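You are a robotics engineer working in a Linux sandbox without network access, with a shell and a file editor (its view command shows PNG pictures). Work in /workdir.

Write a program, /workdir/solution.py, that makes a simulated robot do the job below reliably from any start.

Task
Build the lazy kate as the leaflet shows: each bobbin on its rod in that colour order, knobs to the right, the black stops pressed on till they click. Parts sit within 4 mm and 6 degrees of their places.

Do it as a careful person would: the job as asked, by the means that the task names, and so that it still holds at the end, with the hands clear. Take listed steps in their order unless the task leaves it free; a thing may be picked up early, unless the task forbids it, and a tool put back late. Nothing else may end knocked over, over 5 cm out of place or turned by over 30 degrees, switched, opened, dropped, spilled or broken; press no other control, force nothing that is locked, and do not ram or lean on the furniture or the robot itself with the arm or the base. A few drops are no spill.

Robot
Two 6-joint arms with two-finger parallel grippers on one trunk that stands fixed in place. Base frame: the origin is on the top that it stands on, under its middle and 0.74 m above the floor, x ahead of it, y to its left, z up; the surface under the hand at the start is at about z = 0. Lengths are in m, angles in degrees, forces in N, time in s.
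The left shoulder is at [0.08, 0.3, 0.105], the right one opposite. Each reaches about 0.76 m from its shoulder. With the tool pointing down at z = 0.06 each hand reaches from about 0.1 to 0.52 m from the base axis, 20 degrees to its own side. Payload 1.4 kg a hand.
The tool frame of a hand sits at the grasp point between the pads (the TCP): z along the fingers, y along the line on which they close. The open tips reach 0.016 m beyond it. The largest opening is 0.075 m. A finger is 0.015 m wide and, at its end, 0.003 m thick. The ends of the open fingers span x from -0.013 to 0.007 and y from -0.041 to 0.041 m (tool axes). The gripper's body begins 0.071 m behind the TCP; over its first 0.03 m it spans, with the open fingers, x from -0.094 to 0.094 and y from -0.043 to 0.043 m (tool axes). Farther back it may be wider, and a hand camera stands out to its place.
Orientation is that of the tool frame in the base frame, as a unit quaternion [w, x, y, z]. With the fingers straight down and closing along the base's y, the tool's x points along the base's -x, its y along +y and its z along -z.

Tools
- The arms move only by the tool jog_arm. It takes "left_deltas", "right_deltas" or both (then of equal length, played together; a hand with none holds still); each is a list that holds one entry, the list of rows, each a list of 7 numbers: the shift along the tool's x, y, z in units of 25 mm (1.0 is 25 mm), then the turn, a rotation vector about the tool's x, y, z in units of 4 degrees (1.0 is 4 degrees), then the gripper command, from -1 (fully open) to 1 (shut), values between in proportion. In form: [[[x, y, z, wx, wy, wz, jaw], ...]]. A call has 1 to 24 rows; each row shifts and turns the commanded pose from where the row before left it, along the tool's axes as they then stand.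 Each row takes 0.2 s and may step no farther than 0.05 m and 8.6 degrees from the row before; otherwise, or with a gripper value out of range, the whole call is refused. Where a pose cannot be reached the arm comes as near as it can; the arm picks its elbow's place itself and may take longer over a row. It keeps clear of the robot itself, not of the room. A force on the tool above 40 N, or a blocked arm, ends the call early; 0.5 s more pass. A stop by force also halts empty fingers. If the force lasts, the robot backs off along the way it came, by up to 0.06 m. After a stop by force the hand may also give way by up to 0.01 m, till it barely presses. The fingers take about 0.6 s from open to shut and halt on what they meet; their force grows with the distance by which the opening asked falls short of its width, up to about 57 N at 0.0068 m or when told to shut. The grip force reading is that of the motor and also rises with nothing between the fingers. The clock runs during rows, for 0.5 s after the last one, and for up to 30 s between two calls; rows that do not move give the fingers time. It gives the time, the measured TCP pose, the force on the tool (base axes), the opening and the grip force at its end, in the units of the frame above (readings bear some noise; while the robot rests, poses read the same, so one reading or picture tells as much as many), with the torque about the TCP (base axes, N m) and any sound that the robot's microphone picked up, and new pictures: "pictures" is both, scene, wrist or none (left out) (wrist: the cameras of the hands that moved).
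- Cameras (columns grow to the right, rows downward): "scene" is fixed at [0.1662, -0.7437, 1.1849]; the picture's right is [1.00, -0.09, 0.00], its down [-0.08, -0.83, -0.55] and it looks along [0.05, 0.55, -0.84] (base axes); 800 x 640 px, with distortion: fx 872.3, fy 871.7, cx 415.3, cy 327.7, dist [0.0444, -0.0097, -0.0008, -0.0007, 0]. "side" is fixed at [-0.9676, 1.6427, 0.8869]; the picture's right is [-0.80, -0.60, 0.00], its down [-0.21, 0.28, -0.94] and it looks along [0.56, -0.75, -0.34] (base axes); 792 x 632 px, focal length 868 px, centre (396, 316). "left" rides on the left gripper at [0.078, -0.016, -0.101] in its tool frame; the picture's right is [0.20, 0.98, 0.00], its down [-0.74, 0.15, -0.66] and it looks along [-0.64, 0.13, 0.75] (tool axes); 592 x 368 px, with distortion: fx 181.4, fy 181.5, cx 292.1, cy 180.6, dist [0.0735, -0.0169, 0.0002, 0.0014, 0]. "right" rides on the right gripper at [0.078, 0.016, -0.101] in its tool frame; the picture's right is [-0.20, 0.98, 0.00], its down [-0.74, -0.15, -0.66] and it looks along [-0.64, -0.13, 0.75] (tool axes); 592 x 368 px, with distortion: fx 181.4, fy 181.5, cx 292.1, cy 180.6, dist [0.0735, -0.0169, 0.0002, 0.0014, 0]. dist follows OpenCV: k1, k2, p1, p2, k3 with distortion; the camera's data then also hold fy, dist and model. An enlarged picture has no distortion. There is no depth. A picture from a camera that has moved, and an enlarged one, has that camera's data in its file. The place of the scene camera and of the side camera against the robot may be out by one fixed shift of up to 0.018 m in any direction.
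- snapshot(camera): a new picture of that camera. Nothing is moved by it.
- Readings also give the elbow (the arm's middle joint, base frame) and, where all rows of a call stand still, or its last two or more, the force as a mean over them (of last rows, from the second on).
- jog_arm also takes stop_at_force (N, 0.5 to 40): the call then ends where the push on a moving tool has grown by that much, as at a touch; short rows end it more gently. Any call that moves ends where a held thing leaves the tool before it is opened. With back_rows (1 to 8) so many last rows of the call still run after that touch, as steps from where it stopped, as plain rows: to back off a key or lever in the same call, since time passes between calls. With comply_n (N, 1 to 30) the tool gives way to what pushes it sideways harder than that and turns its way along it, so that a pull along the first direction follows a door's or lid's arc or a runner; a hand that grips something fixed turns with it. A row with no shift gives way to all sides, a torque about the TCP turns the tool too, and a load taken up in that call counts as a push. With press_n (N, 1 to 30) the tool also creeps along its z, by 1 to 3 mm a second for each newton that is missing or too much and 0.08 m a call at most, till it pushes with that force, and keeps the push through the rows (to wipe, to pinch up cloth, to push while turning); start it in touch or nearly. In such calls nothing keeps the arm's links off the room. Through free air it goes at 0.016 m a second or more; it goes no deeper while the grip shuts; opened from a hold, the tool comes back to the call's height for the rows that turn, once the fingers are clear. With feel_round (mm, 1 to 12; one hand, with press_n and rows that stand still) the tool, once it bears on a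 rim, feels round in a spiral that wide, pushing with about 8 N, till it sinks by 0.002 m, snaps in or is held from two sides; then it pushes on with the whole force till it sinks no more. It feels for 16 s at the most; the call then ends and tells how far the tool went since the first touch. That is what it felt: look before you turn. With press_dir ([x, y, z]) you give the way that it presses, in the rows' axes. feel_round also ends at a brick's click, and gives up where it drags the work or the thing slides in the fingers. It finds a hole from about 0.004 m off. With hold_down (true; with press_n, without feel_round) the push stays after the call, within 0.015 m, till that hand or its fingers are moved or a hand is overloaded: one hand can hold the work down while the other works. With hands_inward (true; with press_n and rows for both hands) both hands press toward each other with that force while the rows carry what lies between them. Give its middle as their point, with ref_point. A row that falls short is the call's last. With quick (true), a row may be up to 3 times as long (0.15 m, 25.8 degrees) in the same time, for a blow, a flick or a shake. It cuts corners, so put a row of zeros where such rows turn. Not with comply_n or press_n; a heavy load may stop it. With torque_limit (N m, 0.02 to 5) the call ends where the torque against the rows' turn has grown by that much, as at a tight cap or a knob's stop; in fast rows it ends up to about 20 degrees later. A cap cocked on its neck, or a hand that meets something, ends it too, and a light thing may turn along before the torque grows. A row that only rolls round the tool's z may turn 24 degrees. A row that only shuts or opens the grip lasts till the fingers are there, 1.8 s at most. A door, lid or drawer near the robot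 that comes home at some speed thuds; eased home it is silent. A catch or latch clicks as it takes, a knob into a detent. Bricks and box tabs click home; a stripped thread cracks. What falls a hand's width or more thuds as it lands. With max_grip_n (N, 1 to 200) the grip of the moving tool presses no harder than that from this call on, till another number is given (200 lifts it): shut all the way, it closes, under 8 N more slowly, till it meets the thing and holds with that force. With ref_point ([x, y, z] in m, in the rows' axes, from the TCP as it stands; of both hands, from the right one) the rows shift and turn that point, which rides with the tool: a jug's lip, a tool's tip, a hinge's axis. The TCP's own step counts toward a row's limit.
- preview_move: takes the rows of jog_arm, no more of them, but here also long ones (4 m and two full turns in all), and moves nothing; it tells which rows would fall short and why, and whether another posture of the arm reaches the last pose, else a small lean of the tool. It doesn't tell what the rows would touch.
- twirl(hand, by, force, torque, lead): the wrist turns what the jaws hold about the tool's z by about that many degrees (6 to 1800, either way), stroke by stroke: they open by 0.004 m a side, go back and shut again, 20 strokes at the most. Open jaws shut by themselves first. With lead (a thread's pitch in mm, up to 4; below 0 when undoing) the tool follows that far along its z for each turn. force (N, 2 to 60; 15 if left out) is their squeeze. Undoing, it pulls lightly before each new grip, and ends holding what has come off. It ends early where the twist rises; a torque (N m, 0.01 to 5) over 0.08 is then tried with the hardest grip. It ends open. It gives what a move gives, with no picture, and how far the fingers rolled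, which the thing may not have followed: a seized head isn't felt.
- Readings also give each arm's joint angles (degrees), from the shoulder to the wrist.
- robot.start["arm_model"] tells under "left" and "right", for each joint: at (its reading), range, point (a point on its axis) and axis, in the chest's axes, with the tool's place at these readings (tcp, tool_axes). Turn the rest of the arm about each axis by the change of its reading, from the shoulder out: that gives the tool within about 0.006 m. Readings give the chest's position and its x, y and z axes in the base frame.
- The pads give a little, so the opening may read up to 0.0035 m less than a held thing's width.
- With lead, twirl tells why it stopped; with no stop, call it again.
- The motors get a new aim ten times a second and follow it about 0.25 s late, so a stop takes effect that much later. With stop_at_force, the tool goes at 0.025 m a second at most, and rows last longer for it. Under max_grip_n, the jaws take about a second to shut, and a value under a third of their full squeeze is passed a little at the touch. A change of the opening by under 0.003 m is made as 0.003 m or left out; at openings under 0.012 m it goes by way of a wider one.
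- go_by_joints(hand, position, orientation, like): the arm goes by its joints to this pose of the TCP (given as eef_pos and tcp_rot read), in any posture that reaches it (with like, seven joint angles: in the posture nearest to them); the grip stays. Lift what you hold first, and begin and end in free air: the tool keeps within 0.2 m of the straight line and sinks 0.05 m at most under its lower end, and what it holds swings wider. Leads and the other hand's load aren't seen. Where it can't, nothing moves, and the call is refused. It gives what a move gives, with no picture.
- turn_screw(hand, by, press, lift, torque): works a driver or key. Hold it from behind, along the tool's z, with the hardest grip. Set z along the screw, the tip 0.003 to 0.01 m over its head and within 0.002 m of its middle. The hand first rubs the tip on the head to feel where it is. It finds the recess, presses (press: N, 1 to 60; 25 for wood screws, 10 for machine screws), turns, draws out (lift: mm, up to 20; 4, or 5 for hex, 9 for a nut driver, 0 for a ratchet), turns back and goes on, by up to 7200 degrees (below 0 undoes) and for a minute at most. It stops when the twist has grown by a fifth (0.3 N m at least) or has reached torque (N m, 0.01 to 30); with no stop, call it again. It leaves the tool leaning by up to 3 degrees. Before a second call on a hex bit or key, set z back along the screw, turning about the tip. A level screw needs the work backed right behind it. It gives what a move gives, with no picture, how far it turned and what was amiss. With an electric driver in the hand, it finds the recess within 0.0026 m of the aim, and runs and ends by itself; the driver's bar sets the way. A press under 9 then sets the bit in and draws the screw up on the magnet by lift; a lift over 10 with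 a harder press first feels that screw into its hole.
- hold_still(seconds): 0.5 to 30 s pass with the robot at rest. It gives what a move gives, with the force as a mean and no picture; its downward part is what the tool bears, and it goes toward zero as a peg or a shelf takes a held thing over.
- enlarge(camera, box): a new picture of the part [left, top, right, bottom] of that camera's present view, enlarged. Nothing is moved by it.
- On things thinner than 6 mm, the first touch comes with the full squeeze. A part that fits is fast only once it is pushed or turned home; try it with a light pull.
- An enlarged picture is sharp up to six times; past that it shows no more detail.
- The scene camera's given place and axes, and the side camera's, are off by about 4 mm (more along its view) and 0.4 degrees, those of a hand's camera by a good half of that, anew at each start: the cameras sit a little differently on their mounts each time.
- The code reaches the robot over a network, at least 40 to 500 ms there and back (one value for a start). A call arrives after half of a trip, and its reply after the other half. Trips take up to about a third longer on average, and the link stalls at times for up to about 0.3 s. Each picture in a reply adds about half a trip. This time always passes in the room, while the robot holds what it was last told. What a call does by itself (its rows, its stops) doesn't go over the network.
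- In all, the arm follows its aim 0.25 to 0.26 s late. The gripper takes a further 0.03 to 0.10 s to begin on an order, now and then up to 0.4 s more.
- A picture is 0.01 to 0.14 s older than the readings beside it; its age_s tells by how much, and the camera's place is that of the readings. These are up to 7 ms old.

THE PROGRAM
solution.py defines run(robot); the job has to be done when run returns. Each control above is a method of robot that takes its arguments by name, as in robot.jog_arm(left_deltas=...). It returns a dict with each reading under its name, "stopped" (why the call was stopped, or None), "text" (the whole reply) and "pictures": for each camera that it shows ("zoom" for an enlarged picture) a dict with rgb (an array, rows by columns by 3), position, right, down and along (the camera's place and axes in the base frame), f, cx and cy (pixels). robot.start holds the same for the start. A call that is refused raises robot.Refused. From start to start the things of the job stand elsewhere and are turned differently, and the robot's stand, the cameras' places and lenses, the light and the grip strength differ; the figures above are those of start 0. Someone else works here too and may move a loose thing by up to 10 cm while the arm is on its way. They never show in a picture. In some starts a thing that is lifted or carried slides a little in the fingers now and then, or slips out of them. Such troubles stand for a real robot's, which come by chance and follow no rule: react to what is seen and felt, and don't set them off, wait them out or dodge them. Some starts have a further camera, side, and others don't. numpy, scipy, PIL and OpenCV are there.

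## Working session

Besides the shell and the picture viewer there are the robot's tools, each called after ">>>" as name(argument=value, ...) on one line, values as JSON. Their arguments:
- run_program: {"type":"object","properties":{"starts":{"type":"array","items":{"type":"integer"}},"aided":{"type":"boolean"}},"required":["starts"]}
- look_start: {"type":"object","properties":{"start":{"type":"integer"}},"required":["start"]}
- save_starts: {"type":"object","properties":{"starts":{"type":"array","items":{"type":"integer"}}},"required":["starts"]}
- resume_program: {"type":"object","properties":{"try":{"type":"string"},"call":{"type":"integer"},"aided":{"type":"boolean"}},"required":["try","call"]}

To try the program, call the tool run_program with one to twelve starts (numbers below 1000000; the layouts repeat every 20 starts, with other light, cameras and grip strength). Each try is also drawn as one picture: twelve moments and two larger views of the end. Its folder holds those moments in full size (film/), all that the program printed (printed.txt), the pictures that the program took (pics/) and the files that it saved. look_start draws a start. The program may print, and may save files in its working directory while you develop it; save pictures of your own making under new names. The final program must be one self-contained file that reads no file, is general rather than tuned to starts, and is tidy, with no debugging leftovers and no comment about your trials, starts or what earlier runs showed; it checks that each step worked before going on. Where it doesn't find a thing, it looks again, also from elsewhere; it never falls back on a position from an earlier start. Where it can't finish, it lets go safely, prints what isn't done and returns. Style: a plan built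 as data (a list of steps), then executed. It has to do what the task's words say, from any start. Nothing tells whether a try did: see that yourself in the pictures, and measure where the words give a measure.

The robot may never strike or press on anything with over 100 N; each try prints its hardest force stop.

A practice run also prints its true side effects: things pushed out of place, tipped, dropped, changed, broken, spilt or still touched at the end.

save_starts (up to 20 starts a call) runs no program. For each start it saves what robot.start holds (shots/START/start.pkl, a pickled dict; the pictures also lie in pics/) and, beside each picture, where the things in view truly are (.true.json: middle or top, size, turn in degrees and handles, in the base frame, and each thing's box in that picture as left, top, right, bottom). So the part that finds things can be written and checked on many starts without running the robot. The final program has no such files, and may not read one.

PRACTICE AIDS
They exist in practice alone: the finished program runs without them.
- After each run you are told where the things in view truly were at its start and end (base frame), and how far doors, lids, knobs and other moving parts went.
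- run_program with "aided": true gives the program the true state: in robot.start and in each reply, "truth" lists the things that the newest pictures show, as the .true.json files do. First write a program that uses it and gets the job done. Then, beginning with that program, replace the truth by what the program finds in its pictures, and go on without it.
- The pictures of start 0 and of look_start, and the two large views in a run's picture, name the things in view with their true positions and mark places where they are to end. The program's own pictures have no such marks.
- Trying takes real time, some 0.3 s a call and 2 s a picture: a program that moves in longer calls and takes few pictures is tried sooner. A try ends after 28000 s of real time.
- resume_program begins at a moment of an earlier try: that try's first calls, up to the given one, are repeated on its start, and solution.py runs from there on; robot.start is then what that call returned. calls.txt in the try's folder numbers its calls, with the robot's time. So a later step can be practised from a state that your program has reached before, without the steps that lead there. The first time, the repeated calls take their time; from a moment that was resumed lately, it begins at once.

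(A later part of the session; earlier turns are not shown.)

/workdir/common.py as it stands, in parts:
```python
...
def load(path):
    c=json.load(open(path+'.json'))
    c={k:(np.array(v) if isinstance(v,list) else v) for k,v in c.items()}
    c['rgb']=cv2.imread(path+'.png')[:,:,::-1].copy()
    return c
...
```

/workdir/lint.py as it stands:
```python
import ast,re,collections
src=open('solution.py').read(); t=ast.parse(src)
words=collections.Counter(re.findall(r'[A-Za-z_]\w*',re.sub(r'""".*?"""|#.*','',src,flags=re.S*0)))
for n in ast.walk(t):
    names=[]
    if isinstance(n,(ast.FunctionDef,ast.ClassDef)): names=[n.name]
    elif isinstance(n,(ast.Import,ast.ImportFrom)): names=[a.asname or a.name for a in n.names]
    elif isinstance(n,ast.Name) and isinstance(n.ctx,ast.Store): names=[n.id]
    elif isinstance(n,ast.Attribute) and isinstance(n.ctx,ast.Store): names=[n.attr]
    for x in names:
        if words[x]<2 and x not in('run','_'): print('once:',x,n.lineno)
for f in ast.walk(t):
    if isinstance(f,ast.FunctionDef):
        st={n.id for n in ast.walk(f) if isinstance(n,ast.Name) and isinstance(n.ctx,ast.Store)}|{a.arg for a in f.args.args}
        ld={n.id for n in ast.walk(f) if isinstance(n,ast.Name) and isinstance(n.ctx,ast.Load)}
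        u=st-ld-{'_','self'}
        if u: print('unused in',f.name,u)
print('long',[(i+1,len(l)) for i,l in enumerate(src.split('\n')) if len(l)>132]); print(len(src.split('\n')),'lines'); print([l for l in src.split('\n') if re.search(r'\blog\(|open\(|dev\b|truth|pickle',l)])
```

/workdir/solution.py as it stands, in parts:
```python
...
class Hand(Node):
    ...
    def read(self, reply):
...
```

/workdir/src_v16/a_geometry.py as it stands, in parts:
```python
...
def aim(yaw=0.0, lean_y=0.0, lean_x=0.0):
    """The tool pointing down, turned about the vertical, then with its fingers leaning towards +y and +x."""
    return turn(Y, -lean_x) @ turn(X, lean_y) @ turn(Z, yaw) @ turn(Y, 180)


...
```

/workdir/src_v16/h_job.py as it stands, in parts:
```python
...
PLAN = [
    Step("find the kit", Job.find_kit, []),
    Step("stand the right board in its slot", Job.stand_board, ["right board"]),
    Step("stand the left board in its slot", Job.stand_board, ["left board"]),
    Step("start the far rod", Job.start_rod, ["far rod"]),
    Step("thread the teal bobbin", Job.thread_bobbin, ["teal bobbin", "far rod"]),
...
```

```bash
cd /workdir && python3 - <<'E'
import json,glob,numpy as np,cv2
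ims=[]
for s in range(20):
    f=glob.glob(f'shots/{s}/pics/*scene.true.json')
    if not f: print(s,'none'); continue
    T=json.load(open(f[0])); T=T if isinstance(T,list) else T.get('things',T)
    out=[]
    for t in T:
        if any(w in t['name'] for w in('bobbin','kate base','leaflet')): out.append((t['name'],np.round(np.array(t.get('centre',t.get('middle',t.get('top'))))*1000).astype(int).tolist()))
    print(s,out)
    b=[t for t in T if 'leaflet' in t['name']]
    if b:
        l,u,r,d=[int(v) for v in b[0]['box']]; im=cv2.imread(f[0].replace('.true.json','.png'))[max(u,0):d,max(l,0):r]; ims.append(cv2.resize(im,(300,300)))
if ims:
    ims+=[ims[0]*0]*(-len(ims)%5); cv2.imwrite('view/s.png',np.vstack([np.hstack(ims[i:i+5]) for i in range(0,len(ims),5)]))
E
sed -n '679p;1544p;1691p' solution.py
```

```text
0 [('red plying bobbin', [411, 170, 35]), ('bobbin rod', [242, -308, 27]), ('yellow plying bobbin', [231, 170, 35]), ('bobbin rod', [317, -308, 27]), ('teal plying bobbin', [321, 170, 35]), ('bobbin rod', [392, -308, 27]), ('lazy kate leaflet', [605, -69, 133]), ('lazy kate base', [315, 5, 18])]
1 [('red plying bobbin', [361, 120, 35]), ('bobbin rod', [192, -358, 27]), ('yellow plying bobbin', [181, 120, 35]), ('bobbin rod', [267, -358, 27]), ('teal plying bobbin', [271, 120, 35]), ('bobbin rod', [342, -358, 27]), ('lazy kate leaflet', [561, -104, 133]), ('lazy kate base', [265, -45, 18])]
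2 [('red plying bobbin', [411, 170, 35]), ('bobbin rod', [242, -308, 27]), ('yellow plying bobbin', [231, 170, 35]), ('bobbin rod', [317, -308, 27]), ('teal plying bobbin', [321, 170, 35]), ('bobbin rod', [392, -308, 27]), ('lazy kate base', [315, 5, 18])]
3 [('red plying bobbin', [361, 120, 35]), ('bobbin rod', [192, -358, 27]), ('yellow plying bobbin', [181, 120, 35]), ('bobbin rod', [267, -358, 27]), ('teal plying bobbin', [271, 120, 35]), ('bobbin rod', [342, -358, 27]), ('lazy kate leaflet', [545, -43, 133]), ('lazy kate base', [265, -45, 18])]
4 [('red plying bobbin', [411, 170, 35]), ('bobbin rod', [242, -308, 27]), ('yellow plying bobbin', [231, 170, 35]), ('bobbin rod', [317, -308, 27]), ('teal plying bobbin', [321, 170, 35]), ('bobbin rod', [392, -308, 27]), ('lazy kate base', [315, 5, 18])]
5 [('red plying bobbin', [411, 170, 35]), ('bobbin rod', [242, -308, 27]), ('yellow plying bobbin', [231, 170, 35]), ('bobbin rod', [317, -308, 27]), ('teal plying bobbin', [321, 170, 35]), ('bobbin rod', [392, -308, 27]), ('lazy kate base', [315, 5, 18])]
6 [('red plying bobbin', [361, 120, 35]), ('bobbin rod', [192, -358, 27]), ('yellow plying bobbin', [181, 120, 35]), ('bobbin rod', [267, -358, 27]), ('teal plying bobbin', [271, 120, 35]), ('bobbin rod', [342, -358, 27]), ('lazy kate leaflet', [535, -134, 133]), ('lazy kate base', [265, -45, 18])]
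7 [('red plying bobbin', [411, 170, 35]), ('bobbin rod', [242, -308, 27]), ('yellow plying bobbin', [231, 170, 35]), ('bobbin rod', [317, -308, 27]), ('teal plying bobbin', [321, 170, 35]), ('bobbin rod', [392, -308, 27]), ('lazy kate leaflet', [595, -71, 133]), ('lazy kate base', [315, 5, 18])]
8 [('red plying bobbin', [411, 170, 35]), ('bobbin rod', [242, -308, 27]), ('yellow plying bobbin', [231, 170, 35]), ('bobbin rod', [317, -308, 27]), ('teal plying bobbin', [321, 170, 35]), ('bobbin rod', [392, -308, 27]), ('lazy kate base', [315, 5, 18])]
9 [('red plying bobbin', [411, 270, 35]), ('bobbin rod', [242, -208, 27]), ('yellow plying bobbin', [231, 270, 35]), ('bobbin rod', [317, -208, 27]), ('teal plying bobbin', [321, 270, 35]), ('bobbin rod', [392, -208, 27]), ('lazy kate base', [315, 105, 18]), ('lazy kate leaflet', [615, 65, 133])]
10 [('red plying bobbin', [411, 120, 35]), ('bobbin rod', [242, -358, 27]), ('yellow plying bobbin', [231, 120, 35]), ('bobbin rod', [317, -358, 27]), ('teal plying bobbin', [321, 120, 35]), ('bobbin rod', [392, -358, 27]), ('lazy kate base', [315, -45, 18]), ('lazy kate leaflet', [585, -71, 133])]
11 [('red plying bobbin', [411, 170, 35]), ('bobbin rod', [242, -308, 27]), ('yellow plying bobbin', [231, 170, 35]), ('bobbin rod', [317, -308, 27]), ('teal plying bobbin', [321, 170, 35]), ('bobbin rod', [392, -308, 27]), ('lazy kate base', [315, 5, 18])]
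12 [('red plying bobbin', [411, 170, 35]), ('bobbin rod', [242, -308, 27]), ('yellow plying bobbin', [231, 170, 35]), ('bobbin rod', [317, -308, 27]), ('teal plying bobbin', [321, 170, 35]), ('bobbin rod', [392, -308, 27]), ('lazy kate leaflet', [582, -36, 133]), ('lazy kate base', [315, 5, 18])]
13 [('red plying bobbin', [411, 220, 35]), ('bobbin rod', [242, -258, 27]), ('yellow plying bobbin', [231, 220, 35]), ('bobbin rod', [317, -258, 27]), ('teal plying bobbin', [321, 220, 35]), ('bobbin rod', [392, -258, 27]), ('lazy kate base', [315, 55, 18]), ('lazy kate leaflet', [587, 52, 133])]
14 [('red plying bobbin', [411, 70, 35]), ('bobbin rod', [242, -408, 27]), ('yellow plying bobbin', [231, 70, 35]), ('bobbin rod', [317, -408, 27]), ('teal plying bobbin', [321, 70, 35]), ('bobbin rod', [392, -408, 27]), ('lazy kate leaflet', [581, -136, 133]), ('lazy kate base', [315, -95, 18])]
15 [('red plying bobbin', [411, 220, 35]), ('bobbin rod', [242, -258, 27]), ('yellow plying bobbin', [231, 220, 35]), ('bobbin rod', [317, -258, 27]), ('teal plying bobbin', [321, 220, 35]), ('bobbin rod', [392, -258, 27]), ('lazy kate base', [315, 55, 18]), ('lazy kate leaflet', [615, 62, 133])]
16 [('red plying bobbin', [411, 170, 35]), ('bobbin rod', [242, -308, 27]), ('yellow plying bobbin', [231, 170, 35]), ('bobbin rod', [317, -308, 27]), ('teal plying bobbin', [321, 170, 35]), ('bobbin rod', [392, -308, 27]), ('lazy kate leaflet', [594, -61, 133]), ('lazy kate base', [315, 5, 18])]
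17 [('red plying bobbin', [411, 170, 35]), ('bobbin rod', [242, -308, 27]), ('yellow plying bobbin', [231, 170, 35]), ('bobbin rod', [317, -308, 27]), ('teal plying bobbin', [321, 170, 35]), ('bobbin rod', [392, -308, 27]), ('lazy kate leaflet', [601, -78, 133]), ('lazy kate base', [315, 5, 18])]
18 [('red plying bobbin', [361, 120, 35]), ('bobbin rod', [192, -358, 27]), ('yellow plying bobbin', [181, 120, 35]), ('bobbin rod', [267, -358, 27]), ('teal plying bobbin', [271, 120, 35]), ('bobbin rod', [342, -358, 27]), ('lazy kate leaflet', [544, -56, 133]), ('lazy kate base', [265, -45, 18])]
19 [('red plying bobbin', [411, 220, 35]), ('bobbin rod', [242, -258, 27]), ('yellow plying bobbin', [231, 220, 35]), ('bobbin rod', [317, -258, 27]), ('teal plying bobbin', [321, 220, 35]), ('bobbin rod', [392, -258, 27]), ('lazy kate base', [315, 55, 18]), ('lazy kate leaflet', [596, -31, 133])]
        axes = root @ directions[gains > 0.5 * np.sqrt(len(flat) / 2)].T if gains[0] > 0.5 * np.sqrt(len(flat) / 2) else root @ directions[:1].T
        self.watch_from(left, [shift(x - 10, -10, 105) @ aim(yaw, 0, lean) for yaw, lean in ((-20, 25), (-20, 35), (-35, 30), (-20, 15))],
        self.watch_from(right, [shift(x, -225, 75) @ aim(yaw, 25, lean) for lean in (0, 15) for x, yaw in ((-110, 80), (-100, 60), (-90, 45))],
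```

View /workdir/view/s.png

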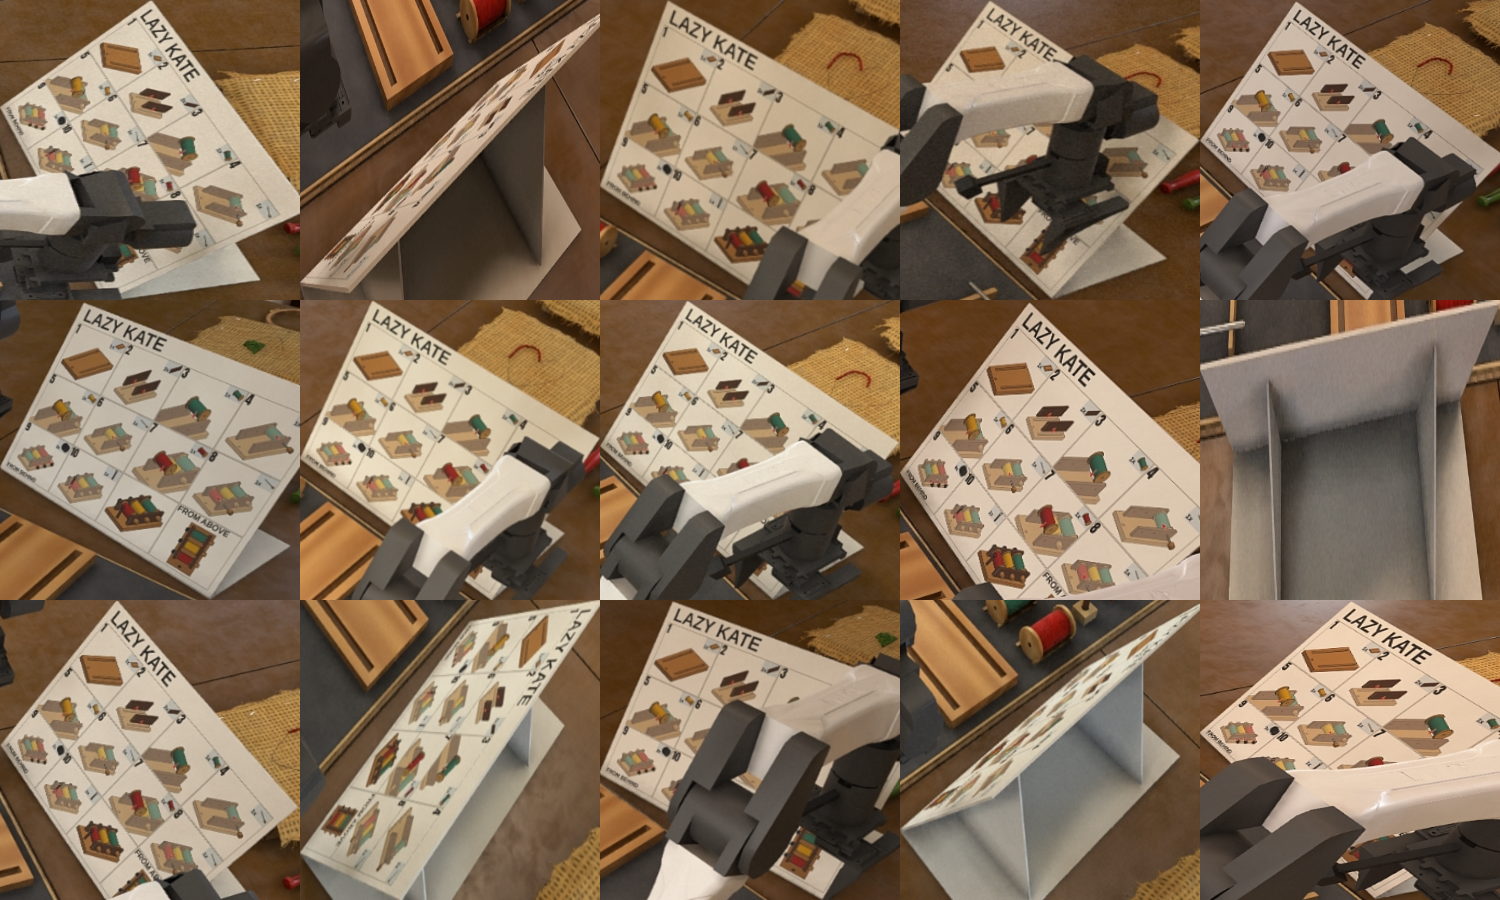

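```bash
cd /workdir && export OMP_NUM_THREADS=1 OPENBLAS_NUM_THREADS=1 && python3 - <<'E'
def sub(f,a,b,n=1):
    s=open(f).read(); assert s.count(a)>=1,(f,a); open(f,'w').write(s.replace(a,b,n))
sub('src/d_vision.py','''        axes = root @ directions[gains > 0.5 * np.sqrt(len(flat) / 2)].T if gains[0] > 0.5 * np.sqrt(len(flat) / 2) else root @ directions[:1].T
''','''        axes = root @ directions[:max(np.sum(gains > 0.5 * np.sqrt(len(flat) / 2)), 1)].T
''')
sub('src/h_job.py','''@ aim(yaw, 0, lean) for yaw, lean in ((-20, 25), (-20, 35), (-35, 30), (-20, 15))],
''','''@ aim(yaw, 0, lean)
                               for yaw, lean in ((-20, 25), (-20, 35), (-35, 30), (-20, 15))],
''')
sub('src/h_job.py','''@ aim(yaw, 25, lean) for lean in (0, 15) for x, yaw in ((-110, 80), (-100, 60), (-90, 45))],
''','''@ aim(yaw, 25, lean)
                                for lean in (0, 15) for x, yaw in ((-110, 80), (-100, 60), (-90, 45))],
''')
s=open('src/a_geometry.py').read()
open('src/a_geometry.py','w').write('''"""Builds the lazy kate of the leaflet with two arms.

A model of the kit, the arms and the cameras is kept true by fitting its edges to pictures. PLAN, at the end,
lists the leaflet's steps; each one looks, acts and checks its result, and is tried again after a setback.
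"""
'''+s)
E
python3 build.py x3.py && timeout 550 python3 fake.py 0 14 2>&1 | tail -5; python3 build.py && python3 lint.py && cp solution.py final_v1.py && cp -r src src_v17
```

```text
   press_stop ['far rod:g1,0,0', 'far stop:g0,0,1', ('push slack', 'left', 54), ('push slack', 'right', 35)] {'right': array([15., -1.]), 'left': array([28.,  2.])} cpu 3.5 sim 281 calls 131 pics 126
   press_stop ['middle rod:g1,0,0', 'middle stop:g0,0,0', ('push slack', 'left', 52), ('push slack', 'right', 40)] {'right': array([21., -1.]), 'left': array([27.,  2.])} cpu 2.9 sim 309 calls 149 pics 137
   press_stop ['near rod:g1,0,0', 'near stop:g0,0,0', ('push slack', 'left', 58), ('push slack', 'right', 44)] {'right': array([25., -1.]), 'left': array([25.,  2.])} cpu 2.8 sim 338 calls 167 pics 148
   plant_post ['post:g0,0,0', ('push slack', 'left', 38)] {'left': array([7., 6.]), 'right': array([13., 10.])} cpu 2.8 sim 366 calls 181 pics 159
   look_over [] {'left': array([25., 10.]), 'right': array([ 7., 14.])} cpu 0.9 sim 372 calls 183 pics 161
once: __len__ 489
long []
1786 lines
['    log = np.log(np.asarray(rgb, np.float32) + 12)', '    return np.clip(np.log((0.9 * this_edge + 0.1 * any_edge + 1e-9) / (0.3 * plain + 0.7 * any_edge + 1e-9)) + 1, -2, 4)']
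```

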